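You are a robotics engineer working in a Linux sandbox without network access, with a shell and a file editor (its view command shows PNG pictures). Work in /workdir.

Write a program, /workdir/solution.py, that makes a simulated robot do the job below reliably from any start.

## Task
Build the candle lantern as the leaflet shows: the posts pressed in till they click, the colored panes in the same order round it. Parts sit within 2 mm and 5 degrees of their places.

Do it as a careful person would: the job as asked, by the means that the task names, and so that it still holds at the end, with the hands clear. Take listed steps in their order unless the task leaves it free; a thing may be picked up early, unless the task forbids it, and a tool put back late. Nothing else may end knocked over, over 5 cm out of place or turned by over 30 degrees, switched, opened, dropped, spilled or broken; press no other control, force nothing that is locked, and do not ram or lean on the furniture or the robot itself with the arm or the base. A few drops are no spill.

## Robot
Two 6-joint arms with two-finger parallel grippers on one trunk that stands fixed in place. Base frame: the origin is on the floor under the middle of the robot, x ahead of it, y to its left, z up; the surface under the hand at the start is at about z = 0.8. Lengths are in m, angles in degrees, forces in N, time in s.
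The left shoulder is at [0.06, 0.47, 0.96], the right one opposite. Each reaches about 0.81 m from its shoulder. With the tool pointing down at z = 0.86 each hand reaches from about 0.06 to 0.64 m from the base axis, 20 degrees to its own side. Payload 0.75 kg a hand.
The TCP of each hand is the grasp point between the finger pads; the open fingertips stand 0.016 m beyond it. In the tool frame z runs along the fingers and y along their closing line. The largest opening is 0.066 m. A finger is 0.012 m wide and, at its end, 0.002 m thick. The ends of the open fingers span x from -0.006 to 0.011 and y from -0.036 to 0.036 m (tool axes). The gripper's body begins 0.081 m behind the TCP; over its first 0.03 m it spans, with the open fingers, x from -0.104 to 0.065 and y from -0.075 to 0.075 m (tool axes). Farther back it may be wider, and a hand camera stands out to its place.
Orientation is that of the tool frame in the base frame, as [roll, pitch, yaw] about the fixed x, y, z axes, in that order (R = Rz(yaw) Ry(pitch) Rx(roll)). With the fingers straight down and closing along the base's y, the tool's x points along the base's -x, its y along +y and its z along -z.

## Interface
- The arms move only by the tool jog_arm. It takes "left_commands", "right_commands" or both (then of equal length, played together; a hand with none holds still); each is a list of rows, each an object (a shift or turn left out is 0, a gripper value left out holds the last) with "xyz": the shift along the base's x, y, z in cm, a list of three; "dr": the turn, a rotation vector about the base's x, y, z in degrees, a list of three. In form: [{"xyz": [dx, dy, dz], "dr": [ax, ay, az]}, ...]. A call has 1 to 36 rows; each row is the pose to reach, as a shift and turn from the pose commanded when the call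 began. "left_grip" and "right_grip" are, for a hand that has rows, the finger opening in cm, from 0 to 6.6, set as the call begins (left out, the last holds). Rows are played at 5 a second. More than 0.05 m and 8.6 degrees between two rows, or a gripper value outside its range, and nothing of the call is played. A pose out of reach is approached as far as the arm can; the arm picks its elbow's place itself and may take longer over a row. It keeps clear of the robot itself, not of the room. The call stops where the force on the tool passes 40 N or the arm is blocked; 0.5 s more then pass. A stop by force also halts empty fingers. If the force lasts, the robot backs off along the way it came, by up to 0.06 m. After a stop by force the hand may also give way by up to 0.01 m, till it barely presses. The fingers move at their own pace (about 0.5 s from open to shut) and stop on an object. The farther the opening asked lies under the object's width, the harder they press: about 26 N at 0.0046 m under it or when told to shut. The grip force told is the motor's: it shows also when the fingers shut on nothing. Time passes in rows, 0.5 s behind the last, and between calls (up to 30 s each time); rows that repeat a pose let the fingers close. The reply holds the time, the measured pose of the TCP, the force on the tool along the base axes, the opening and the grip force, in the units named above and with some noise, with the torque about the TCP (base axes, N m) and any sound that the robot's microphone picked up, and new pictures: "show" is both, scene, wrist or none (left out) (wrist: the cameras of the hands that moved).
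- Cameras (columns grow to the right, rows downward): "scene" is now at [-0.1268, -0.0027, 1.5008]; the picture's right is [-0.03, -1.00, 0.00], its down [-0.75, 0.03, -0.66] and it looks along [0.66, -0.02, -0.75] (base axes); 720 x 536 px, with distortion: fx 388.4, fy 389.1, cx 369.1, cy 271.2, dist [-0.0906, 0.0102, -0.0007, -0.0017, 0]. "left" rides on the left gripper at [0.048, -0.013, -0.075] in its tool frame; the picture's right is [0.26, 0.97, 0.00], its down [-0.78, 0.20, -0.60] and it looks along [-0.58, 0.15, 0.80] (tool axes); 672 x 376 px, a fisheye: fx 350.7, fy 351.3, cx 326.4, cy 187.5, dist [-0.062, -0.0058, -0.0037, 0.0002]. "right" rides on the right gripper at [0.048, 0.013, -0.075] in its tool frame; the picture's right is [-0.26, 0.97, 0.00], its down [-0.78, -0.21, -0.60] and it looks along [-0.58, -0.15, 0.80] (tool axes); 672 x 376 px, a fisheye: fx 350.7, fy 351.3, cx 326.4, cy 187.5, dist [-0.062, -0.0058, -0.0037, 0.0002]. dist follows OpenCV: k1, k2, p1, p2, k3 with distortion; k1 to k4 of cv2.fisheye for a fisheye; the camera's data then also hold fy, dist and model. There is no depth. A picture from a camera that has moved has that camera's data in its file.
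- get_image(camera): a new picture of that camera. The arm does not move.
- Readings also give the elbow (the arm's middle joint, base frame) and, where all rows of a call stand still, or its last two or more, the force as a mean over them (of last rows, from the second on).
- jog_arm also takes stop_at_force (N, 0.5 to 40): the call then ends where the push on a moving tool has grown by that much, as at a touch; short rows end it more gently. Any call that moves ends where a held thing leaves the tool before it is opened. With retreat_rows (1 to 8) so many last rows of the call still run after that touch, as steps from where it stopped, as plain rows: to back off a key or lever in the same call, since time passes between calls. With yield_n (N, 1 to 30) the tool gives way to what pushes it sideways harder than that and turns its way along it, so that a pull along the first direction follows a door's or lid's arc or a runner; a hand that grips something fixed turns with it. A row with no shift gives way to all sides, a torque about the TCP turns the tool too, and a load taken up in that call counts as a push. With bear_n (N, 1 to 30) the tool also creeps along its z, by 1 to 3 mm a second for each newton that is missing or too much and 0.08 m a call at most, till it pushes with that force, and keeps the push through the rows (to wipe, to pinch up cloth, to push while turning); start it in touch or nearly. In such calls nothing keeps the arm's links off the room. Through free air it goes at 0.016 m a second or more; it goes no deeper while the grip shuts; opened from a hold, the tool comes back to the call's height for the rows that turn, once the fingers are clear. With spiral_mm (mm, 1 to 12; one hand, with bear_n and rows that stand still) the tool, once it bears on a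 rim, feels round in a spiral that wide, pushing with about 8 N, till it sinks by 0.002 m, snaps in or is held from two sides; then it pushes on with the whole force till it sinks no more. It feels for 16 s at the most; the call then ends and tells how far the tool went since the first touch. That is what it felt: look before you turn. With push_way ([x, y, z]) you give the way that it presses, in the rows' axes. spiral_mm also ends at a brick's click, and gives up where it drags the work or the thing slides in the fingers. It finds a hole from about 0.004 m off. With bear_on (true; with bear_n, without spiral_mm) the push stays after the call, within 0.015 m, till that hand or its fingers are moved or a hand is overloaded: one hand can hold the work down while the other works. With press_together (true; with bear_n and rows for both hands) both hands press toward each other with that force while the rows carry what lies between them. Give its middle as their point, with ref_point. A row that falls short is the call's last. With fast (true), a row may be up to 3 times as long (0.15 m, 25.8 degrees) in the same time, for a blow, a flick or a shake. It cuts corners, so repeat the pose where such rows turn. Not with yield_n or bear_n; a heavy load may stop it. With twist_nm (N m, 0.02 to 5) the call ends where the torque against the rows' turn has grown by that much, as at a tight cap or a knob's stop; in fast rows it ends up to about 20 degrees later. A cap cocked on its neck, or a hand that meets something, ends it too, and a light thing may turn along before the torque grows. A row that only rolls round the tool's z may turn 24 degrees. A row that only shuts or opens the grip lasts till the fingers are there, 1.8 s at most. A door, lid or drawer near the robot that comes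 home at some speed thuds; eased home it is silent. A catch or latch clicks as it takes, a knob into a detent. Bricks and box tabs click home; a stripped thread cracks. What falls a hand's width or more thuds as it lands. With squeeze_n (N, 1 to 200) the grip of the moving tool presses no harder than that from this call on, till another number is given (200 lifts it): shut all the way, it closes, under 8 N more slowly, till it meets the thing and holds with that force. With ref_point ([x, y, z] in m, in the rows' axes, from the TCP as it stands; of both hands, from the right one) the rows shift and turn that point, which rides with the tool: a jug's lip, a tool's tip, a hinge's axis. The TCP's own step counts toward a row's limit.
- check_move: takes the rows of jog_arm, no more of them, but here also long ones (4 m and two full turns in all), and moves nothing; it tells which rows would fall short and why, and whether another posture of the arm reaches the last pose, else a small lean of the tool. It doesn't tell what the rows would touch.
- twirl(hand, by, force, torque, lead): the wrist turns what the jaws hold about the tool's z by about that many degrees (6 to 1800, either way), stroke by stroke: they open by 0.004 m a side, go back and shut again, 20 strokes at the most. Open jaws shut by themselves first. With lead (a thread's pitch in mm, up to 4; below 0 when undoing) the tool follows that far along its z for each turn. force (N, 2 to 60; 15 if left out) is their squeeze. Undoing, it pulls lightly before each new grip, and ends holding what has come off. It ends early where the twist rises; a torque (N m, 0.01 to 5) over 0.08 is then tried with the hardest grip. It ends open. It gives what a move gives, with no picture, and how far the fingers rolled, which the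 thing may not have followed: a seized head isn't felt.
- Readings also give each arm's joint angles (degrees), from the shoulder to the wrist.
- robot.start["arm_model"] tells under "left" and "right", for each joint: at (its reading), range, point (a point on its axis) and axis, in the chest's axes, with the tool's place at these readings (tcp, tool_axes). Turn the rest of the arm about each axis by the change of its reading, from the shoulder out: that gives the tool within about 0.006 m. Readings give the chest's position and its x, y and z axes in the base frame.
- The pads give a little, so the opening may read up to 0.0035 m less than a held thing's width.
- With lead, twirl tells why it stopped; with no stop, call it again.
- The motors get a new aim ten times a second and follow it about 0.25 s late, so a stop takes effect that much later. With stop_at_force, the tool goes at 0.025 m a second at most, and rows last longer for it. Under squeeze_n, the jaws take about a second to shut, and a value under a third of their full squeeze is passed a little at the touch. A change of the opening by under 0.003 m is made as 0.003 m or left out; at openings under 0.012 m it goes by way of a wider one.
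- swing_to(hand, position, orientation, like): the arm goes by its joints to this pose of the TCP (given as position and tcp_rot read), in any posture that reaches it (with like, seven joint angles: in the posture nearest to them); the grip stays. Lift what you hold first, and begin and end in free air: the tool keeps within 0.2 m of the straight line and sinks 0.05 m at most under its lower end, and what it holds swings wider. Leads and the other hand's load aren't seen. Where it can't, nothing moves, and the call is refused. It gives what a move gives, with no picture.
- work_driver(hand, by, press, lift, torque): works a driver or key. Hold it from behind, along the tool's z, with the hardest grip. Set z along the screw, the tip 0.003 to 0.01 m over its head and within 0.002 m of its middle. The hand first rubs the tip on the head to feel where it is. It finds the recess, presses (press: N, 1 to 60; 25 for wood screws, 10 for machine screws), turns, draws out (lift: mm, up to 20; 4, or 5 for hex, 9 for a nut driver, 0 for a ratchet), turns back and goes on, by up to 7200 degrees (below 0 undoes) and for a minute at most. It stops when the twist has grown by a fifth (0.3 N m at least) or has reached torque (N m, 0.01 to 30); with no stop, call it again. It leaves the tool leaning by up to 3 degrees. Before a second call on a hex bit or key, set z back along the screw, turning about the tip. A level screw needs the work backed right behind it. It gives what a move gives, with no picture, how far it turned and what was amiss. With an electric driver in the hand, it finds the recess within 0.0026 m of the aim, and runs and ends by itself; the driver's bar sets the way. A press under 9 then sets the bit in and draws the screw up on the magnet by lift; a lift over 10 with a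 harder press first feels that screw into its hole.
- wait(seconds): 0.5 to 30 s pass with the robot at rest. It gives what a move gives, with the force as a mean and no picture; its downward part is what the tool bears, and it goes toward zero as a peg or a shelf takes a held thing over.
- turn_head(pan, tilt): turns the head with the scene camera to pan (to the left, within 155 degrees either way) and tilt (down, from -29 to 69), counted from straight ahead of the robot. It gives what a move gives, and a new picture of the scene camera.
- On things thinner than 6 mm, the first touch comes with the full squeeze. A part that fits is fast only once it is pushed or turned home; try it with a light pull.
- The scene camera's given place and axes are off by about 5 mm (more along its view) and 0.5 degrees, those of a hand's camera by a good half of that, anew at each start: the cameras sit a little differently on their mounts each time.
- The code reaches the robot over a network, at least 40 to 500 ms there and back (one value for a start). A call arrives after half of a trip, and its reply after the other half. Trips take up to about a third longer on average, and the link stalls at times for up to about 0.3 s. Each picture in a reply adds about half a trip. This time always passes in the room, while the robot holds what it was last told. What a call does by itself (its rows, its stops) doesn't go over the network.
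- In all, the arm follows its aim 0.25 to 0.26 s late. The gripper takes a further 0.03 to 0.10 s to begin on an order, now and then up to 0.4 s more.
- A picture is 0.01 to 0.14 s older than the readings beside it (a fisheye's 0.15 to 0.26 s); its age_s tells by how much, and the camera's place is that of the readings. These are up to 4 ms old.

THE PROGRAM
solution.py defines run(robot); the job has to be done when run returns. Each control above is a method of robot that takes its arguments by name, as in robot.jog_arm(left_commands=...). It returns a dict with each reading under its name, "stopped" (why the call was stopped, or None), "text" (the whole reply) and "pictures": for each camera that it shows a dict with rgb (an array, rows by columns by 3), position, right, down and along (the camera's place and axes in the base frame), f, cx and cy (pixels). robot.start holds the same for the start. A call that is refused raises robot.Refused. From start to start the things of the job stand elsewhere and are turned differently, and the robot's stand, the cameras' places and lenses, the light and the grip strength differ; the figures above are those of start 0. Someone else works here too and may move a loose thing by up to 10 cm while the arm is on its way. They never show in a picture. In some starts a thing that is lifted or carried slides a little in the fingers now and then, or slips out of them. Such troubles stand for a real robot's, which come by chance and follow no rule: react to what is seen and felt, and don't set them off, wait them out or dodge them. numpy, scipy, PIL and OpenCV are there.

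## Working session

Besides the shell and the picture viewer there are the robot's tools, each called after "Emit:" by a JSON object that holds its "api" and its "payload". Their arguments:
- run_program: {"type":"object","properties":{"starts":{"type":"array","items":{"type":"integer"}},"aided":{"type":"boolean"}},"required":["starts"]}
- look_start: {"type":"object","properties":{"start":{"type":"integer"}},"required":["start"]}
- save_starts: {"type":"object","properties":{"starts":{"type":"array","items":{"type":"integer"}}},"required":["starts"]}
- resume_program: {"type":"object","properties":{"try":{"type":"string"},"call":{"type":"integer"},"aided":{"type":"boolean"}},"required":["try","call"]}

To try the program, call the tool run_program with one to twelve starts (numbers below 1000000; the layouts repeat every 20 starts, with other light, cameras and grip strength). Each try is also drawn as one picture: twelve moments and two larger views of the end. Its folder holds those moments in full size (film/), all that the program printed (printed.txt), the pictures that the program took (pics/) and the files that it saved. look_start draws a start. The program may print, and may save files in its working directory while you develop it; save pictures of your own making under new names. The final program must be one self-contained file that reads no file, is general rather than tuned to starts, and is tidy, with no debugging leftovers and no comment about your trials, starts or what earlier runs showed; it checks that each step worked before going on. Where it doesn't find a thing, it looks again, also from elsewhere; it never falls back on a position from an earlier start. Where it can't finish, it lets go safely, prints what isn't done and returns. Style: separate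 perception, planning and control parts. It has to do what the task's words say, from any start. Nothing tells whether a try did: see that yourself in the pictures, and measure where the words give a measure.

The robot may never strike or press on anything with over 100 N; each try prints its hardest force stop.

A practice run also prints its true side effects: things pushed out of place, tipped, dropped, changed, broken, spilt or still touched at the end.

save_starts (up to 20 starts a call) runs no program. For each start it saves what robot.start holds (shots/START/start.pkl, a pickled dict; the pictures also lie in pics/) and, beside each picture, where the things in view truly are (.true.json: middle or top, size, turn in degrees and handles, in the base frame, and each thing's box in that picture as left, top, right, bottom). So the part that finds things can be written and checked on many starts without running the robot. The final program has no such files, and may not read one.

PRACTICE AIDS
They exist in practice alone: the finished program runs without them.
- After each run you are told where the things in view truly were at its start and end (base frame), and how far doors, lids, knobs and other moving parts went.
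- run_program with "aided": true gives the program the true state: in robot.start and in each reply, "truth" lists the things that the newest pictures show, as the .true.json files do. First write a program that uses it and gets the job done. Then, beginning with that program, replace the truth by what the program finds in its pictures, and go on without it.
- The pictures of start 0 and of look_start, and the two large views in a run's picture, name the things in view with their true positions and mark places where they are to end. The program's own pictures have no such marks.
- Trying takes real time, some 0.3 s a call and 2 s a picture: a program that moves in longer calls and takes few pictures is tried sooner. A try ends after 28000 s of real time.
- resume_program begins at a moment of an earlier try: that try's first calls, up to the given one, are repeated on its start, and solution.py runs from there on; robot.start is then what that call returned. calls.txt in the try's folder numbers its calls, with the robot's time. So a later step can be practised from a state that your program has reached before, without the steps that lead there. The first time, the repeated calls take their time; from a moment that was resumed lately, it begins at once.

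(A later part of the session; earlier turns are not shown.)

```bash
cd /workdir && cat src/g_plan.py
```

```text
# ======================================================================================
# Planning: the leaflet's steps, grips, routes, and where the lantern has to stand for them
# ======================================================================================

DOWN = turn(Y * np.pi)


def grip(along, height, tilt, roll=0):
    """The tool in a part's frame, from millimetres and degrees; it leans toward its camera, that is toward -x."""
    return shift(along * MM, 0, height * MM) @ turn(X * roll * DEG) @ turn(-Y * tilt * DEG) @ DOWN @ shift(x=-3 * MM)


@dataclass
class Kind:
    """How a kind of part is handled."""
    shape: Shape
    grips: list                # tool poses in the part's frame, the best first
    symmetry: int              # turns about its z axis that leave it alike
    width: float               # between the pads
    opening: float             # of the fingers on their way to it
    easy_tilt: float           # of the tool, up to which the part and its place stay well in view
    lift: float = 0.0          # that frees it from its rack
    depth: float = 0.0         # from the rim of its place down to its seat
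    foot: float = 0.0          # height of the face that goes in first
    half: float = 0.0          # half the length of that face
    play: float = 0.0          # to each side, in its place
    glide: float = 0.0         # how far it may slide down by itself where the fingers cannot follow
    slide: float = 0.0         # how far it may slide down between the pads and still be held
    covers: bool = False       # it hides the lantern from the camera of the hand that holds it
    clicks: bool = False       # it has to be pressed home
    handle_cost: float = 0.0   # of using it as a handle to slide the lantern
    rescues: tuple = ()        # grips that serve only to pick it up when it has fallen over
    postures: tuple = ()       # in which it can rest on a level surface
    graze: float = 0.0         # how deep the margin round the gripper may reach into that surface
    least_gap: float = 1 * MM  # between the gripper and other things

    @property
    def loose(self):
        """The opening that lets it go."""
        return self.width + 12 * MM

    def fallen(self):
        """The kind as it is handled to set it right."""
        return replace(self, grips=self.grips + list(self.rescues), opening=self.loose + 4 * MM, graze=3 * MM)

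    def fingers(self):
        """Points on the gripper as it holds the part and as it lets go."""
        return np.vstack([gripper_cloud(self.width), gripper_cloud(self.loose)])

    def turns(self):
        return np.array([turn(Z * 2 * np.pi * k / self.symmetry) for k in range(self.symmetry)])

    def holds(self):
        """Tool poses in the part's frame, by turn and grip."""
        return self.turns()[:, None] @ np.array(self.grips)

    def awkwardness(self):
        """By grip: a cost for leaning, and for holding higher up than the first grip does."""
        return np.array([(lean_of(pose @ DOWN) / self.easy_tilt) ** 2 + max(0, (pose - self.grips[0])[2, 3]) / (5 * MM)
                         for pose in self.grips])


KINDS = {
    "plinth": Kind(
        PLINTH, [shift(y=side * 41 * MM) @ grip(-tilt / 5, 8 - tilt / 30, tilt)
                 for side in (-1, 1) for tilt in (0, 15, 30)],
        symmetry=4, width=42 * MM, opening=58 * MM, easy_tilt=30 * DEG),
    "candle": Kind(
        CANDLE, [grip(0, 42, 0), grip(0, 42, 7), grip(0, 50, 0), grip(0, 50, 7), grip(0, 40, 15), grip(0, 40, 30),
                 grip(0, 38, 45), grip(-5, 32, 60), grip(-6, 35, 68)],
        symmetry=12, width=37.5 * MM, opening=62 * MM, easy_tilt=30 * DEG,
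        lift=15 * MM, depth=11 * MM, play=0.85 * MM, slide=12 * MM, handle_cost=8,
        rescues=(grip(-4, 26, 90), grip(-4, 26, 110), grip(0, 10, 135), grip(0, 10, -135)),
        postures=(shift(), *turned(CANDLE_LYING, 360, 30))),
    "post": Kind(
        POST, [grip(0, 62, 0), grip(0, 45, 12), grip(0, 38, 24)],
        symmetry=4, width=16 * MM, opening=42 * MM, easy_tilt=9 * DEG,
        lift=25 * MM, depth=10 * MM, foot=-10 * MM, half=4.5 * MM, play=0.35 * MM, slide=22 * MM, clicks=True,
        rescues=(grip(10, 70, -60), grip(10, 85, -75), grip(-10, 40, 90), grip(-10, 40, 110)),
        postures=(*turned(POST_STANDING, 90, 30), *turned(POST_LYING, 360, 30))),
    "pin": Kind(
        POST, [grip(0, 118, 0), grip(0, 118, 12), grip(0, 117, 24)],
        symmetry=4, width=6 * MM, opening=26 * MM, easy_tilt=9 * DEG),
    "pane": Kind(
        PANE, [grip(-15, 74, 0), grip(-12, 75, 15), grip(-12, 77, 25), grip(-16, 80, 35), grip(-28, 86, 43)],
        symmetry=2, width=3 * MM, opening=24 * MM, easy_tilt=28 * DEG,
        lift=25 * MM, depth=100 * MM, half=43 * MM, play=0.7 * MM, glide=20 * MM, slide=28 * MM, handle_cost=4),
    "top": Kind(
        TOP, [grip(-10 if tilt == 0 else 0, 54 if roll == 0 else 52, tilt, roll)
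              for tilt in (0, 15, 30, 45) for roll in (0, -20, 20, -35, 35)],
        symmetry=2, width=14 * MM, opening=44 * MM, easy_tilt=30 * DEG,
        lift=15 * MM, depth=11 * MM, half=30 * MM, play=1.5 * MM, covers=True),
}


def kind_of(name):
    return KINDS[name.split()[-1]]


@dataclass(eq=False)
class Step:
    """A part, the hand that fits it and its seat in the lantern's frame."""
    name: str
    hand: str
    seat: np.ndarray
    any_side: bool = False  # the lantern still looks alike from all four sides

    @property
    def kind(self):
        return kind_of(self.name)


STEPS = [
    Step("candle", "left", shift(z=-11 * MM), any_side=True),
    Step("first post", "left", shift(48 * MM, 48 * MM), any_side=True),
    Step("second post", "left", shift(48 * MM, -48 * MM)),
    Step("third post", "left", shift(-48 * MM, 48 * MM)),
    Step("fourth post", "left", shift(-48 * MM, -48 * MM)),
    Step("pink pane", "right", level(-48 * MM, 0, 0, 90 * DEG), any_side=True),
    Step("blue pane", "right", level(0, 48 * MM, 0, 0)),
    Step("green pane", "right", level(0, -48 * MM, 0, 0)),
    Step("yellow pane", "right", level(48 * MM, 0, 0, 90 * DEG)),
    Step("top", "right", shift(z=100 * MM)),
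]


def gripper_cloud(opening):
    """Points on the fingers and, with a margin, on the gripper's body, in the tool's frame."""
    blade = FINGER_HULLS[0]
    ends = blade.points[np.unique(np.sort(blade.simplices[:, [[0, 1], [1, 2], [2, 0]]].reshape(-1, 2)), axis=0)]
    finger = np.vstack([*np.linspace(ends[:, 0], ends[:, 1], 7), FINGER_HULLS[1].points[::2]]) + Y * opening / 2
    body = np.mgrid[-108:70:16, -79:80:15.8, -109:-76:16].reshape(3, -1).T
    body = body[(body[:, 2] == -77) | (np.abs(body[:, 0] + 20) == 88) | (np.abs(body[:, 1]) > 78)]
    wrist = np.mgrid[-60:61:30, -60:61:30, -220:-120:30].reshape(3, -1).T
    return np.vstack([finger, finger * (1, -1, 1), body * MM, wrist * MM])


def swept(cloud):
    """Points on the gripper, together with those on its way in or out along the fingers."""
    return np.vstack([cloud - Z * back for back in (0, 35 * MM, 70 * MM)])


class Obstacles:
    """Shapes at their poses, the table and, if the bench's frame is given, the clutter on it."""

    def __init__(self, items, bench=None):
        self.items = [(shape, inverse(pose)) for shape, pose in items]
        self.bench = bench

    def add(self, shape, pose):
        self.items.append((shape, inverse(pose)))

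    def solid_gap(self, points):
        return min([points[:, 2].min() - TABLE] + [shape.distance(apply(view, points)) for shape, view in self.items])

    def clutter_gap(self, points):
        return np.inf if self.bench is None else CLUTTER.distance(apply(inverse(self.bench), points))

    def clearance(self, points):
        return min(self.solid_gap(points), self.clutter_gap(points))

    def crowding(self, tool, cloud, least_gap=1 * MM):
        """A cost that grows as the gripper comes near something; infinite where it leaves less than the least gap."""
        points = apply(tool, cloud)
        gap = self.solid_gap(points)
        if gap < least_gap:
            return np.inf
        return max(0.0, 1 - gap / (10 * MM)) ** 2 + max(0.0, 1 - self.clutter_gap(points) / (10 * MM))


def squares_gap(stands, pose, half):
    """The gap between the plinth, at each of the stands, and a rectangle on the table."""
    local = inverse(level(*pose[:3, 3], yaw_of(pose))) @ stands
    centres, axes = local[:, :2, 3], local[:, :2, :2]
    along_rectangle = np.abs(centres) - half - PLINTH_HALF * np.abs(axes).sum(2)
    along_plinth = np.abs(np.einsum("ni,nij->nj", centres, axes)) - PLINTH_HALF - half @ np.abs(axes)
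    return np.maximum(along_rectangle.max(1), along_plinth.max(1))


class Planner:
    """Chooses grips, routes and stands from what is believed. It moves nothing."""

    HEADROOM, ROUTE_GAP, STAND_GAP, SAFE_HEIGHT = 16 * MM, 20 * MM, 8 * MM, 0.945
    SPARE, SLIDE_COST, BEARABLE_COST = 0.45, 2.0, 6.0
    SIGHT, VIEW_DISTANCES = np.array([-0.5, 0, 0.87]), (0.23, 0.27, 0.31, 0.35, 0.4)

    def __init__(self, belief):
        self.belief, self.linkages = belief, belief.linkages
        self.quarter, self.blur = np.eye(4), 0.0

    @property
    def lantern(self):
        return self.belief.pose("plinth") @ self.quarter

    @property
    def bench(self):
        """The frame midway between the mats, if they have been found."""
        return between(*map(self.belief.pose, MATS), 0.5) if MATS[0] in self.belief.bodies else None

    def seated(self):
        return self.belief.children("plinth")

    def lantern_top(self):
        return max(apply(self.belief.pose(name), kind_of(name).shape.cloud())[:, 2].max()
                   for name in ["plinth", *self.seated()])

    def obstacles(self, *without):
        parts = [(body.shape, self.belief.pose(name)) for name, body in self.belief.bodies.items()
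                 if name not in without and body.parent not in HANDS]
        return Obstacles(parts, self.bench)

    def traffic(self, hand):
        """The obstacles to a hand, with the other hand and the room that it needs to set down what it holds."""
        obstacles, other = self.obstacles(), OTHER[hand]
        obstacles.add(GRIPPER_ROOM, self.belief.pose(other))
        for name, drop in itertools.product(self.belief.children(other), (0, 0.06, 0.12)):
            obstacles.add(GRIPPER_ROOM, raised(self.belief.pose(other), -drop))
            obstacles.add(kind_of(name).shape, raised(self.belief.pose(name), -drop))
        return obstacles

    def varied(self, costs):
        """After a failure the costs are blurred, so that the next try goes another way."""
        return costs + self.blur * self.belief.random.random(np.shape(costs))

    # Grips

    def hold_costs(self, hand, kind, pose, heights, obstacles, cloud):
        """By turn and grip: the cost of holding a part from the lower to the upper height over this pose."""
        lower, upper = (raised(pose, height) @ kind.holds() for height in heights)
        costs = np.maximum(self.linkages[hand].strain(lower), self.linkages[hand].strain(upper))
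        for index in zip(*np.nonzero(np.isfinite(costs))):
            costs[index] += obstacles.crowding(lower[index], cloud, kind.least_gap)
        return costs

    def pick_costs(self, step, kind=None, pose=None):
        """By turn and grip: the cost of taking a part, by default where it is believed to be."""
        kind, pose = kind or step.kind, self.belief.pose(step.name) if pose is None else pose
        return kind.awkwardness() + self.hold_costs(step.hand, kind, pose, (kind.graze, kind.lift),
                                                    self.obstacles(step.name), gripper_cloud(kind.opening))

    def as_held(self, step):
        """The part's kind with the one grip that it is held in."""
        return replace(step.kind, grips=[self.belief.relative(step.hand, step.name)], least_gap=-5 * MM)

    def held_badly(self, step):
        """Whether a part sits in the hand at an angle that none of its grips has."""
        held = self.belief.relative(step.hand, step.name)
        return min(gap_between(hold, held)[1] for hold in step.kind.holds().reshape(-1, 4, 4)) > 12 * DEG

    def cheapest(self, kind, costs):
        """The hold with the least cost, or None if none is possible."""
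        best = np.unravel_index(self.varied(costs).argmin(), costs.shape)
        return kind.holds()[best] if np.isfinite(costs[best]) else None

    def choose_hold(self, step):
        """The tool's pose in the part's frame that serves best to take it and to fit it, or None."""
        kind = step.kind
        fits = self.hold_costs(step.hand, kind, self.lantern @ step.seat, (kind.glide, kind.depth + self.HEADROOM),
                               self.obstacles(step.name), kind.fingers())
        return self.cheapest(kind, self.pick_costs(step) + fits.min(0))

    def choose_push(self, step):
        """The tool's pose in a post's frame at which the fingertips stand on it, round its pin."""
        kind = KINDS["pin"]
        costs = kind.awkwardness() + self.hold_costs(step.hand, kind, self.belief.pose(step.name), (0, 0),
                                                     self.obstacles(step.name), kind.fingers())
        return self.cheapest(kind, costs)

    def choose_seat(self, step):
        """Among the turns of the seat that are alike: the best for the part as it is held, or None."""
        kind = self.as_held(step)
        costs = self.hold_costs(step.hand, kind, self.lantern @ step.seat, (kind.glide, kind.depth + self.HEADROOM / 2),
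                                self.obstacles(), kind.fingers())[:, 0]
        return self.quarter @ step.seat @ kind.turns()[costs.argmin()] if np.isfinite(costs.min()) else None

    def rests(self, step):
        """Free poses on the front of the posts' mat for a fallen part, each with the cost of taking it from there."""
        kind, obstacles, rests = step.kind.fallen(), self.obstacles(step.name, *MATS), []
        for y, posture in itertools.product((-0.09, 0, 0.09), kind.postures):
            rest = self.belief.pose(MATS[0]) @ shift(-0.04, y) @ posture
            if obstacles.solid_gap(apply(raised(rest, 20 * MM), kind.shape.cloud())) > 25 * MM:
                rests.append((rest, self.pick_costs(step, kind, rest).min()))
        return rests

    def rest_costs(self, step, kind, rests):
        """By rest, turn and grip: the cost of leaving a part there."""
        obstacles, cloud = self.obstacles(step.name), swept(kind.fingers())
        return np.array([onward + self.hold_costs(step.hand, kind, rest, (kind.graze, kind.lift), obstacles, cloud)
                         for rest, onward in rests]).reshape(len(rests), kind.symmetry, len(kind.grips))

    def choose_rescue(self, step, rests):
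        """The hold by which a fallen part is best taken to one of the rests, or None."""
        kind = step.kind.fallen()
        picks = self.hold_costs(step.hand, kind, self.belief.pose(step.name), (kind.graze, kind.lift),
                                self.obstacles(step.name), swept(gripper_cloud(kind.opening)))
        return self.cheapest(kind, picks + self.rest_costs(step, kind, rests).min((0, 1), initial=np.inf))

    def choose_rest(self, step, rests):
        """The pose among the rests in which a part, as it is held, is best set down, or None."""
        kind = replace(step.kind, grips=self.as_held(step).grips, graze=6 * MM)
        costs = self.varied(self.rest_costs(step, kind, rests)[..., 0])
        if not np.isfinite(costs).any():
            return None
        rest, turning = np.unravel_index(costs.argmin(), costs.shape)
        return rests[rest][0] @ kind.turns()[turning]

    def release_height(self, kind, tool):
        """How far over this pose the fingers have to stay."""
        obstacles, cloud, highest = self.obstacles(), kind.fingers(), 1.4 * kind.glide
        return next((height for height in np.arange(0, highest, 2 * MM)
                     if obstacles.solid_gap(apply(raised(tool, height), cloud)) > 2 * MM), highest)

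    def dip_offsets(self, step, seat, pattern):
        """A search pattern, given outward from the shoulder and across in units of the play, in the seat's frame."""
        outward = unit(apply(inverse(self.belief.pose("plinth") @ seat), self.linkages[step.hand].shoulder)[:2] * -1)
        offsets = step.kind.play * pattern @ np.array([outward, outward[::-1] * (-1, 1)])
        return offsets[np.linalg.norm(offsets, axis=1) < 2 * MM]

    def as_gripped(self, hand, name, hold):
        """A part's pose in the tool's frame once the pads have squared and centred it."""
        step = step_of(self.belief.relative(name, hand) @ hold)
        return nudge(step * (1, 0, 1, 0, 1, 0)) @ inverse(hold)

    def neighbours(self, name):
        """The loose parts nearest to a part; they help to tell it from its like."""
        place = self.belief.pose(name)[:3, 3]
        gaps = {other: np.linalg.norm(self.belief.pose(other)[:3, 3] - place)
                for other in self.belief.children(None) if other not in (name, *MATS)}
        return [other for other in sorted(gaps, key=gaps.get)[:2] if gaps[other] < 0.12]

    # Routes

    def within_reach(self, hand, tool, pivot):
        """The pose, leaned toward the shoulder about the pivot as far as elbow and wrist require."""
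        axis = unit(np.cross(pivot - self.linkages[hand].shoulder, Z))
        leaned = np.array([shift(*pivot) @ turn(axis * angle) @ shift(*-pivot) @ tool
                           for angle in np.arange(0, 80, 2) * DEG])
        joints = self.linkages[hand].solve(leaned)
        return leaned[np.argmax((joints[:, 2] > Linkage.LOW[2] + 2 * DEG) & (joints[:, 4] < Linkage.HIGH[4] - 2 * DEG))]

    def load(self, hand, opening):
        """Points on the gripper and on what it holds, wherever that may slide to, in the tool's frame."""
        view = inverse(self.belief.pose(hand))
        held = [apply(view @ raised(self.belief.pose(name), -way), kind_of(name).shape.cloud())
                for name in self.belief.children(hand) for way in (0, kind_of(name).slide)]
        return np.vstack([gripper_cloud(opening), *held])

    def route(self, hand, goal, opening):
        """Tool poses that lead up, across and down to the goal, no higher than it takes, and the gap they leave."""
        linkage, cloud, obstacles = self.linkages[hand], self.load(hand, opening), self.traffic(hand)

        def climb(tool, height):
            points = apply(tool, cloud)
            lowest = points[points[:, 2].argmin()]
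            rises = np.linspace(0, max(0, height - lowest[2]), 2 + int(max(0, height - lowest[2]) / (25 * MM)))
            return [self.within_reach(hand, raised(tool, rise), lowest + Z * rise) for rise in rises]

        routes = []
        for height in np.arange(0.8, 1.03, 0.03):
            up, down = climb(self.belief.pose(hand), height), climb(goal, height)
            first, last = linkage.solve(up[-1]), linkage.solve(down[-1])
            count = 2 + int(np.max(np.abs(last - first) / (np.array([3, 3, 5, 6, 6, 6.5]) * DEG)))
            across = [linkage.tool(joints) for joints in np.linspace(first, last, count)]
            gap = min(obstacles.clearance(apply(tool, cloud)) for tool in across)
            routes.append((up[1:] + across + down[::-1], gap))
            if gap > self.ROUTE_GAP:
                break
        return max(routes, key=lambda route: route[1])

    def viewpoints(self, hand, target):
        """Tool poses, the best first, from which the hand's camera sees the target between the open fingers.

        They keep over the tallest part, wherever that may stand. Beside a working hand, those across its view are best.
        """
        linkage, eye, other = self.linkages[hand], self.belief.mounts[hand][:3, 3], OTHER[hand]
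        heading, obstacles = np.arctan2(*(target - linkage.shoulder)[1::-1]), self.traffic(hand)
        cloud, views = gripper_cloud(66 * MM), []
        for yaw, tilt, distance in itertools.product(range(-80, 81, 20), range(0, 51, 10), self.VIEW_DISTANCES):
            rotation = turn(Z * (heading + yaw * DEG)) @ turn(-Y * tilt * DEG) @ DOWN
            tool = posed(rotation, target - apply(rotation, eye * (1, 0, 1) + distance * self.SIGHT))
            cost = linkage.strain(tool) + 10 * distance + (yaw / 60) ** 2
            if self.belief.children(other):
                cost += ((tilt - 25) / 15) ** 2 + 1.5 * (tool[:3, 1] @ self.belief.pose(other)[:3, 1]) ** 2
            else:
                cost += (tilt / 30) ** 2
            points = apply(tool, cloud)
            if (np.isfinite(cost) and points[:, 2].min() > self.SAFE_HEIGHT
                    and obstacles.clearance(points) > self.ROUTE_GAP):
                views.append((self.varied(cost), tool))
        return (tool for _, tool in sorted(views, key=lambda view: view[0]))

    # Stands

    def stand_costs(self, steps, stands, spare):
        """By step and stand of the lantern: the cost of the best way to do the step."""
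        costs = []
        for step in steps:
            kind, linkage = step.kind, self.linkages[step.hand]
            earlier = Obstacles([(PLINTH, self.lantern)] + [(other.kind.shape, self.lantern @ other.seat)
                                                            for other in STEPS[:STEPS.index(step)]])
            if self.belief.children(step.hand) == [step.name]:
                kind, picks = self.as_held(step), 0
            else:
                picks = self.pick_costs(step).min(0) if step.name in self.belief.bodies else kind.awkwardness()
            cloud, holds = kind.fingers(), raised(step.seat, kind.glide) @ kind.holds()
            fixed = picks + np.array([[earlier.crowding(self.lantern @ hold, cloud) for hold in row] for row in holds])
            tools = stands[:, None] @ holds[np.isfinite(fixed)]
            strain = np.maximum(linkage.strain(tools, spare),
                                linkage.strain(raised(tools, kind.depth + self.HEADROOM - kind.glide), spare))
            costs.append(np.min(strain + fixed[np.isfinite(fixed)], axis=1, initial=np.inf))
        return np.array(costs)

    @staticmethod
    def merits(costs):
        """For each stand: the worth of the steps that it serves in a row, less their costs."""
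        served = np.cumprod(np.isfinite(costs), axis=0).astype(bool)
        worth = np.r_[100, np.full(len(costs) - 1, 8)][:, None]
        return np.where(served, np.maximum(worth - costs, 0), 0).sum(0)

    def stand_gaps(self, stands):
        """How far the lantern would be from the loose things and from the ends of the known table."""
        local = inverse(self.bench) @ stands
        depth, extent = local[:, 0, 3], PLINTH_HALF * np.abs(local[:, 0, :2]).sum(1)
        gaps = [depth - extent + 115 * MM, 125 * MM - depth - extent]
        for name in set(self.belief.children(None)) - {"plinth"}:
            pose = self.belief.pose(name)
            flat = level(*pose[:3, 3], yaw_of(pose))
            points = apply(inverse(flat) @ pose, self.belief.bodies[name].shape.cloud())[:, :2]
            gaps.append(squares_gap(stands, flat @ shift(*(points.min(0) + points.max(0)) / 2), np.ptp(points, 0) / 2))
        return np.min(gaps, axis=0)

    def free_stands(self, yaws):
        """Stands between the mats, a centimetre apart."""
        places = apply(self.bench, np.mgrid[-0.06:0.061:0.01, -0.1:0.101:0.01, 0:1].reshape(3, -1).T)
        stands = np.array([level(x, y, PLINTH_TOP, yaw) for yaw in yaws for x, y, _ in places])
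        return stands[self.stand_gaps(stands) > self.STAND_GAP]

    def choose_quarter(self, steps):
        """While the lantern is alike from all sides, names its sides as suits the coming steps best."""
        if steps[0].any_side:
            quarters = KINDS["plinth"].turns()
            costs = self.stand_costs(steps, self.belief.pose("plinth") @ quarters, 0.1)
            self.quarter = quarters[self.merits(costs).argmax()]

    def better_stand(self, steps):
        """Where the lantern should be slid for the coming steps, or None if it may stay."""
        self.choose_quarter(steps)
        now = self.lantern
        costs = self.stand_costs(steps, now[None], 0.1)
        if costs[0, 0] < self.BEARABLE_COST and not steps[0].any_side:
            return None
        stands = self.free_stands(yaw_of(now) + np.arange(0, 360, 7.5) * DEG)
        period = (90 if steps[0].any_side else 360) * DEG
        turns = wrap(np.arctan2(stands[:, 1, 0], stands[:, 0, 0]) - yaw_of(now), period)
        distances = np.linalg.norm(stands[:, :2, 3] - now[:2, 3], axis=1)
        effort = self.SLIDE_COST + np.abs(turns) / (90 * DEG) + distances / 0.1
        for spare in (self.SPARE, self.SPARE / 2):
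            gains = self.merits(self.stand_costs(steps, stands, spare)) - effort - self.merits(costs)
            if gains.max(initial=0) > 0:
                return level(*stands[gains.argmax(), :3, 3], yaw_of(now) + turns[gains.argmax()])
        return None

    def slide_path(self, goal, turning):
        """Stands on the way to the goal; where a turning corner needs room, the way gives it."""
        now = self.lantern
        count = 2 + int(max(abs(turning) / (6 * DEG), np.linalg.norm(goal[:2, 3] - now[:2, 3]) / 0.012))
        steps = np.array([shift(x, y) for x, y in np.mgrid[-0.04:0.041:0.004, -0.06:0.061:0.004].reshape(2, -1).T])
        path = [now]
        for share in np.linspace(0, 1, count)[1:]:
            stands = steps @ level(*(now + share * (goal - now))[:3, 3], yaw_of(now) + share * turning)
            lack = np.maximum(0, self.STAND_GAP - self.stand_gaps(stands))
            path.append(stands[np.argmin(np.linalg.norm(steps[:, :2, 3], axis=1) + 5 * lack)])

    def strokes(self, hand, name, path):
        """Cost, hold, stands and tool poses of each way to slide the lantern by a part along some of a path."""
        kind = kind_of(name)
        holds, awkwardness = kind.holds().reshape(-1, 4, 4), np.tile(kind.awkwardness(), kind.symmetry)
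        tools = (path @ inverse(self.lantern) @ self.belief.pose(name))[:, None] @ holds
        strain = self.linkages[hand].strain(tools, 0.15)
        for index, count in enumerate(np.cumprod(np.isfinite(strain), axis=0).sum(0)):
            if count > 1:
                shortfall = 12 * (1 - count / len(path)) + 4 * (count < len(path))
                cost = strain[:count, index].max() + awkwardness[index] + kind.handle_cost + shortfall
                yield cost, holds[index], path[:count], tools[:count, index]

    def choose_stroke(self, goal, favourite):
        """Hand, handle, hold and stands of the stroke that slides the lantern farthest toward the goal."""
        seated, free = self.seated(), [hand for hand in HANDS if not self.belief.children(hand)]
        turning = wrap(yaw_of(goal) - yaw_of(self.lantern))
        paths = [self.slide_path(goal, turning)]
        if abs(turning) > 150 * DEG:
            paths.append(self.slide_path(goal, turning - np.sign(turning) * 2 * np.pi))
        strokes = [(cost + 2 * (hand != favourite), hand, name, *stroke)
                   for path, hand, name in itertools.product(paths, free, seated or ["plinth"])
                   for cost, *stroke in self.strokes(hand, name, path)]
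        loose = self.obstacles("plinth", *seated)
        for _, hand, name, hold, stands, tools in sorted(strokes, key=lambda stroke: stroke[0]):
            cloud = gripper_cloud(kind_of(name).opening)
            if (np.isfinite(self.obstacles(name).crowding(tools[0], cloud))
                    and all(np.isfinite(loose.crowding(tool, cloud)) for tool in tools)):
                return hand, name, hold, stands
        return None
```

```bash
cd /workdir && cat src/a_geometry.py
```

```text
"""Builds the candle lantern: candle, four posts, four panes, top.

Lengths are in metres and angles in radians unless a name says otherwise. A pose is a 4 x 4 matrix.
The file has five parts: geometry, perception, planning, control and the job itself.
"""
import itertools
from dataclasses import dataclass, replace
from typing import NamedTuple

import cv2
import numpy as np
from scipy.spatial import ConvexHull
from scipy.spatial.transform import Rotation

# ======================================================================================
# Geometry: poses, the arms and the parts
# ======================================================================================

MM, DEG = 0.001, np.pi / 180
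HANDS = ("left", "right")
OTHER = dict(zip(HANDS, HANDS[::-1]))
X, Y, Z = np.eye(3)
CORNERS = ((1, 1), (-1, 1), (-1, -1), (1, -1))
TABLE, MAT_TOP, PLINTH_TOP = 0.8, 0.808, 0.818
MAT_HALF, PLINTH_HALF = np.array([102.5, 160]) * MM, 62 * MM


def unit(v):
    return v / (np.linalg.norm(v, axis=-1, keepdims=True) + 1e-12)


def wrap(angle, period=2 * np.pi):
    return (angle + period / 2) % period - period / 2


def shift(x=0.0, y=0.0, z=0.0):
    pose = np.eye(4)
    pose[:3, 3] = x, y, z
    return pose


def turn(vector):
    pose = np.eye(4)
    pose[:3, :3] = cv2.Rodrigues(np.asarray(vector, float))[0]
    return pose


def posed(rotation, place):
    pose = shift(*place)
    pose[:3, :3] = rotation[:3, :3]
    return pose


def inverse(pose):
    return posed(pose[:3, :3].T, -pose[:3, :3].T @ pose[:3, 3])


def apply(pose, points):
    return np.asarray(points) @ pose[:3, :3].T + pose[:3, 3]


def nudge(step):
    """The pose of a six-vector: a shift, then a rotation vector."""
    return posed(turn(step[3:]), step[:3])


def step_of(pose):
    """The six-vector of a pose."""
    return np.r_[pose[:3, 3], Rotation.from_matrix(pose[:3, :3]).as_rotvec()]


def raised(pose, height):
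    return shift(z=height) @ pose


def level(x, y, z, yaw):
    return posed(turn(Z * yaw), (x, y, z))


def yaw_of(pose):
    return np.arctan2(pose[1, 0], pose[0, 0])


def lean_of(pose):
    return np.arccos(np.clip(pose[2, 2], -1, 1))


def turned(pose, full, step):
    """The pose turned about the vertical, every so many degrees."""
    return [turn(Z * yaw * DEG) @ pose for yaw in range(0, full, step)]


def between(start, end, share):
    """The pose at this share of the way from one pose to another."""
    step = step_of(end @ inverse(start))[3:]
    return posed(turn(step * share) @ start, start[:3, 3] + share * (end - start)[:3, 3])


def gap_between(first, second):
    """Distance and angle between two poses."""
    step = step_of(inverse(first) @ second)
    return np.linalg.norm(step[:3]), np.linalg.norm(step[3:])


def within(frame, half, place):
    """Whether a place lies over the rectangle with these half sides about a frame."""
    return bool(np.all(np.abs(apply(inverse(frame), place)[:2]) <= half))


def spread(across, up, tilt, yaw):
    """Standard deviations of a pose, from millimetres and degrees."""
    return np.array([across * MM, across * MM, up * MM, tilt * DEG, tilt * DEG, yaw * DEG])


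class Linkage:
    """Kinematics of one arm. Joints: shoulder pan, shoulder lift, elbow, and three of the wrist."""

    UPPER, OFFSET, FORE, HAND = 0.3, 0.06, 0.3, 0.2
    LOW = np.array([-165, -95, 22, -165, 12, -166]) * DEG
    HIGH = np.array([165, 67, 150, 165, 120, 166]) * DEG
    ROOMY = np.array([10, 5, 28, 90, 8, 25]) * DEG

    def __init__(self, hand):
        side = 1 if hand == "left" else -1
        self.shoulder = np.array([0.06, 0.47 * side, 0.96])
        self.axes = np.array([-side * Z, Y, Y, -side * Z, Y, -side * Z])
        self.links = [shift(*self.shoulder), shift(), shift(self.OFFSET, 0, self.UPPER),
                      shift(z=self.FORE), shift(), shift()]
        self.sense = -side

    def frames(self, joints):
        """The frame behind each joint, and the tool's frame last."""
        pose, frames = np.eye(4), []
        for link, axis, angle in zip(self.links, self.axes, joints):
            pose = pose @ link @ turn(axis * angle)
            frames.append(pose)
        return frames + [pose @ shift(z=self.HAND)]

    def tool(self, joints):
        return self.frames(joints)[-1]

    def jacobian(self, joints, point):
        """How a point that rides with the tool shifts and turns with each joint."""
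        frames = np.array(self.frames(joints)[:6])
        axes = np.einsum("nij,nj->ni", frames[:, :3, :3], self.axes)
        return np.c_[np.cross(axes, point - frames[:, :3, 3]), axes].T

    def solve(self, poses):
        """Joint angles for tool poses, elbow up. Out of reach, the elbow comes out below its limit."""
        wrist = poses[..., :3, 3] - self.HAND * poses[..., :3, 2] - self.shoulder
        x, y, z = np.moveaxis(wrist, -1, 0)
        upper, bend = np.hypot(self.UPPER, self.OFFSET), np.arctan2(self.OFFSET, self.UPPER)
        cosine = (np.sum(wrist ** 2, -1) - upper ** 2 - self.FORE ** 2) / (2 * upper * self.FORE)
        pan, elbow = np.arctan2(y, x), np.arccos(np.clip(cosine, -1, 1))
        upper_pitch = (np.arctan2(np.hypot(x, y), z)
                       - np.arctan2(self.FORE * np.sin(elbow), upper + self.FORE * np.cos(elbow)))
        pitch = upper_pitch + elbow
        along = np.stack([np.sin(pitch) * np.cos(pan), np.sin(pitch) * np.sin(pan), np.cos(pitch)], -1)
        across = np.stack([-np.sin(pan), np.cos(pan), 0 * pan], -1)
        rest = np.stack([np.cross(across, along), across, along], -2) @ poses[..., :3, :3]
        return np.stack([self.sense * pan, upper_pitch - bend, elbow + bend,
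                         self.sense * np.arctan2(rest[..., 1, 2], rest[..., 0, 2]),
                         np.arccos(np.clip(rest[..., 2, 2], -1, 1)),
                         self.sense * np.arctan2(rest[..., 2, 1], -rest[..., 2, 0])], -1)

    def strain(self, poses, spare=0.0):
        """A cost that grows toward the joints' limits; infinite without the spare share of room to them."""
        joints = self.solve(poses)
        room = np.minimum(joints - self.LOW, self.HIGH - joints) / self.ROOMY
        return np.where(room.min(-1) > spare, 2 * np.sum(np.maximum(1 - room, 0) ** 2, -1), np.inf)


class Solid(NamedTuple):
    """A box, or with an axis the cylinder inside it."""
    low: np.ndarray
    high: np.ndarray
    axis: int
    colour: str

    def corners(self):
        if self.axis is None:
            return np.array(list(itertools.product(*zip(self.low, self.high))))
        angle, (u, v, w) = np.arange(0, 360, 30)[:, None] * DEG, np.eye(3)[[self.axis - 2, self.axis - 1, self.axis]]
        ring = np.cos(angle) * u + np.sin(angle) * v
        return (self.low + self.high) / 2 + np.vstack([ring - w, ring + w]) * (self.high - self.low) / 2


class Shape:
    """The edges by which a part is recognised and the solids that hide things, given in millimetres."""

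    def __init__(self, colour=None):
        self.colour, self.edges, self.solids, self.ends = colour, [], [], []

    @staticmethod
    def sampled(start, end):
        """Points along a line, each with the line's direction."""
        start, end = np.array(start, float), np.array(end, float)
        count = max(2, int(np.linalg.norm(end - start) - 1))
        along = (np.arange(count)[:, None] + 1) / (count + 1)
        return np.c_[(start + along * (end - start)) * MM, np.tile(unit(end - start), (count, 1))]

    def line(self, start, end):
        self.edges.append(self.sampled(start, end))

    def rectangle(self, x, y, z, half_x, half_y):
        corners = [(x + i * half_x, y + j * half_y, z) for i, j in CORNERS]
        for k in range(4):
            self.line(corners[k - 1], corners[k])

    def circle(self, centre, radius, axis=2):
        u, v = np.eye(3)[[axis - 2, axis - 1]]
        angle = np.linspace(0, 2 * np.pi, int(2 * np.pi * radius), endpoint=False)[:, None]
        self.edges.append(np.c_[(centre + radius * (np.cos(angle) * u + np.sin(angle) * v)) * MM,
                                np.cos(angle) * v - np.sin(angle) * u])

    def solid(self, low, high, axis=None, colour=None):
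        self.solids.append(Solid(np.array(low) * MM, np.array(high) * MM, axis, colour or self.colour))

    def box(self, half_x, half_y, bottom, top):
        self.solid((-half_x, -half_y, bottom), (half_x, half_y, top))
        for z in (bottom, top):
            self.rectangle(0, 0, z, half_x, half_y)
        for i, j in CORNERS:
            self.line((i * half_x, j * half_y, bottom), (i * half_x, j * half_y, top))

    def mark_end(self, radius, heights, step):
        """Points round one end of a part that has like ends: first the pale one, then the gilt one."""
        self.ends.append(np.array([pose[:3, 3] for height in heights
                                   for pose in turned(shift(radius * MM, 0, height * MM), 360, step)]))

    def joined(self, other, pose):
        """This shape with another that is fixed to it, square and upright."""
        shape = Shape(self.colour)
        shape.edges = self.edges + [np.c_[apply(pose, edge[:, :3]), edge[:, 3:] @ pose[:3, :3].T]
                                    for edge in other.edges]
        shape.solids = self.solids + [Solid(*np.sort(apply(pose, [low, high]), axis=0), axis, colour)
                                      for low, high, axis, colour in other.solids]
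        return shape

    def outline(self, eye):
        """Edge points a millimetre apart with their directions, the flanks of the cylinders included."""
        edges = list(self.edges)
        for low, high, axis, _ in self.solids:
            if axis is not None:
                way, centre, radius = np.eye(3)[axis], (low + high) / 2, (high - low)[axis - 1] / 2
                out = (eye - centre) * (1 - way)
                cosine = min(1.0, radius / np.linalg.norm(out))
                half = way * (high - low) / 2
                for side in (-1, 1):
                    flank = centre + radius * (cosine * unit(out) + side * np.sqrt(1 - cosine ** 2)
                                               * np.cross(way, unit(out)))
                    edges.append(self.sampled((flank - half) / MM, (flank + half) / MM))
        edges = np.vstack(edges)
        return edges[:, :3], edges[:, 3:]

    def cloud(self):
        """A thinned set of points on the part."""
        return self.outline(np.ones(3))[0][::7]

    def distance(self, points):
        """How near the points come to the solids; negative inside them."""
        low, high = np.array([solid[:2] for solid in self.solids]).transpose(1, 0, 2)
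        points = points[np.all((points > low.min(0) - 0.04) & (points < high.max(0) + 0.04), axis=1), None]
        gaps = np.maximum(low - points, points - high)
        return np.min(np.linalg.norm(gaps.clip(0), axis=2) + gaps.max(2).clip(max=0), initial=0.04)

    def hides(self, points, eye, margin):
        """Which points lie behind the solids, grown by the margin, as seen from the eye."""
        rays = eye - points + 1e-9
        hidden = np.zeros(len(points), bool)
        for low, high, axis, _ in self.solids:
            near, far = np.sort([(low - margin - points) / rays, (high + margin - points) / rays], axis=0)
            enter, leave = np.maximum(near.max(1), 0), np.minimum(far.min(1), 1)
            if axis is not None:
                across = 1 - np.eye(3)[axis]
                start, way = (points - (low + high) / 2) * across, rays * across
                nearest = np.clip(-np.sum(start * way, 1) / np.sum(way * way, 1), enter, leave)
                gap = np.linalg.norm(start + nearest[:, None] * way, axis=1)
                leave = np.where(gap < (high - low)[axis - 1] / 2 + margin, leave, -1)
            hidden |= leave > enter
        return hidden


def plinth_shape():
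    """Origin: the middle of the upper face."""
    shape = Shape("walnut")
    shape.box(62, 62, -18, 0)
    shape.circle((0, 0, 0), 20.85)
    for i, j in CORNERS:
        shape.rectangle(48 * i, 48 * j, 0, 4.85, 4.85)
    return shape


def post_shape():
    """Origin: the middle of the shoulder above the tenon."""
    shape = Shape("walnut")
    shape.solid((-4, -4, 0), (4, 4, 100))
    shape.solid((-3, -3, 100), (3, 3, 107), axis=2)
    shape.box(4.5, 4.5, -10, 0)
    shape.mark_end(3, (-3, -5, -7), 90)
    shape.mark_end(2, (103, 105, 107), 90)
    for i, j in CORNERS:
        shape.solid(*np.sort([(2.05 * i, 2.05 * j, 0), (8 * i, 8 * j, 100)], axis=0))
        for x, y in ((8 * i, 2.05 * j), (2.05 * i, 8 * j), (8 * i, 8 * j)):
            shape.line((x, y, 0), (x, y, 100))
        for z in (0, 100):
            shape.line((8 * i, 2.05 * j, z), (8 * i, 8 * j, z))
            shape.line((2.05 * i, 8 * j, z), (8 * i, 8 * j, z))
    return shape


def pane_shape():
    """Origin: the middle of the lower edge; x runs along it."""
    shape = Shape()
    shape.box(43, 1.5, 0, 98)
    return shape


def top_shape():
    """Origin: the middle of the underside; the handle lies along x."""
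    shape = Shape("walnut")
    for z in (0, 8):
        shape.rectangle(0, 0, z, 62, 62)
        shape.rectangle(0, 0, z, 36, 36)
    for low, high in (((36, -62), (62, 62)), ((-62, -62), (-36, 62)), ((-62, 36), (62, 62)), ((-62, -62), (62, -36))):
        shape.solid((*low, 0), (*high, 8))
    for i, j in CORNERS:
        shape.circle((48 * i, 48 * j, 8), 3.8)
    shape.solid((-25, -7, 43), (25, 7, 57), axis=0, colour="white")
    for side in (-1, 1):
        shape.circle((25 * side, 0, 50), 7, axis=0)
        shape.solid(*np.sort([(25 * side, -2, 47), (50 * side, 2, 52)], axis=0), colour="gold")
        shape.solid(*np.sort([(45 * side, -2, 8), (50 * side, 2, 47)], axis=0), colour="gold")
    return shape


def candle_shape():
    """Origin: the middle of the underside."""
    shape = Shape("white")
    shape.solid((-20, -20, 0), (20, 20, 22), axis=2, colour="gold")
    shape.solid((-19, -19, 22), (19, 19, 47), axis=2)
    shape.mark_end(19, (31, 36, 41), 20)
    shape.mark_end(20, (6, 11, 16), 20)
    for z, radius in ((0, 20), (22, 19), (48.3, 17.5)):
        shape.circle((0, 0, z), radius)
    return shape


def mat_shape():
    """The mat under a rack. Origin: the middle of the upper face; its long sides lie along y."""
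    shape = Shape("mat")
    shape.box(*MAT_HALF / MM, -8, 0)
    return shape


def clutter_shape():
    """The room behind the mats that other tools and the leaflet take up. Origin: midway between the mats."""
    shape = Shape()
    shape.solid((145, -60, -50), (450, 800, 70))
    for front, top in ((115, 70), (145, 160), (180, 260)):
        shape.solid((front, -500, -50), (450, -60, top))
    return shape


def gripper_shape(margin):
    """The gripper's body and the wrist behind it, in the tool's frame."""
    shape = Shape()
    for low, high in (((-104, -75, -140), (65, 75, -81)), ((-60, -60, -260), (60, 60, -140))):
        shape.solid(np.array(low) - margin, np.array(high) + margin)
    return shape


PLINTH, POST, PANE, TOP, CANDLE = plinth_shape(), post_shape(), pane_shape(), top_shape(), candle_shape()
MAT, CLUTTER, GRIPPER, GRIPPER_ROOM = mat_shape(), clutter_shape(), gripper_shape(0), gripper_shape(25)
MATS = ("post mat", "pane mat")

# Poses on a level surface: a post on its tenon, and parts on their sides with their middles over the origin.
POST_STANDING, POST_LYING = shift(z=10 * MM), shift(-50 * MM, 0, 8 * MM) @ turn(Y * 90 * DEG)
CANDLE_LYING = shift(-24 * MM, 0, 20 * MM) @ turn(Y * 90 * DEG)
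PANE_LYING = shift(-49 * MM, 0, 1.5 * MM) @ turn(Y * 90 * DEG) @ turn(Z * 90 * DEG)
```

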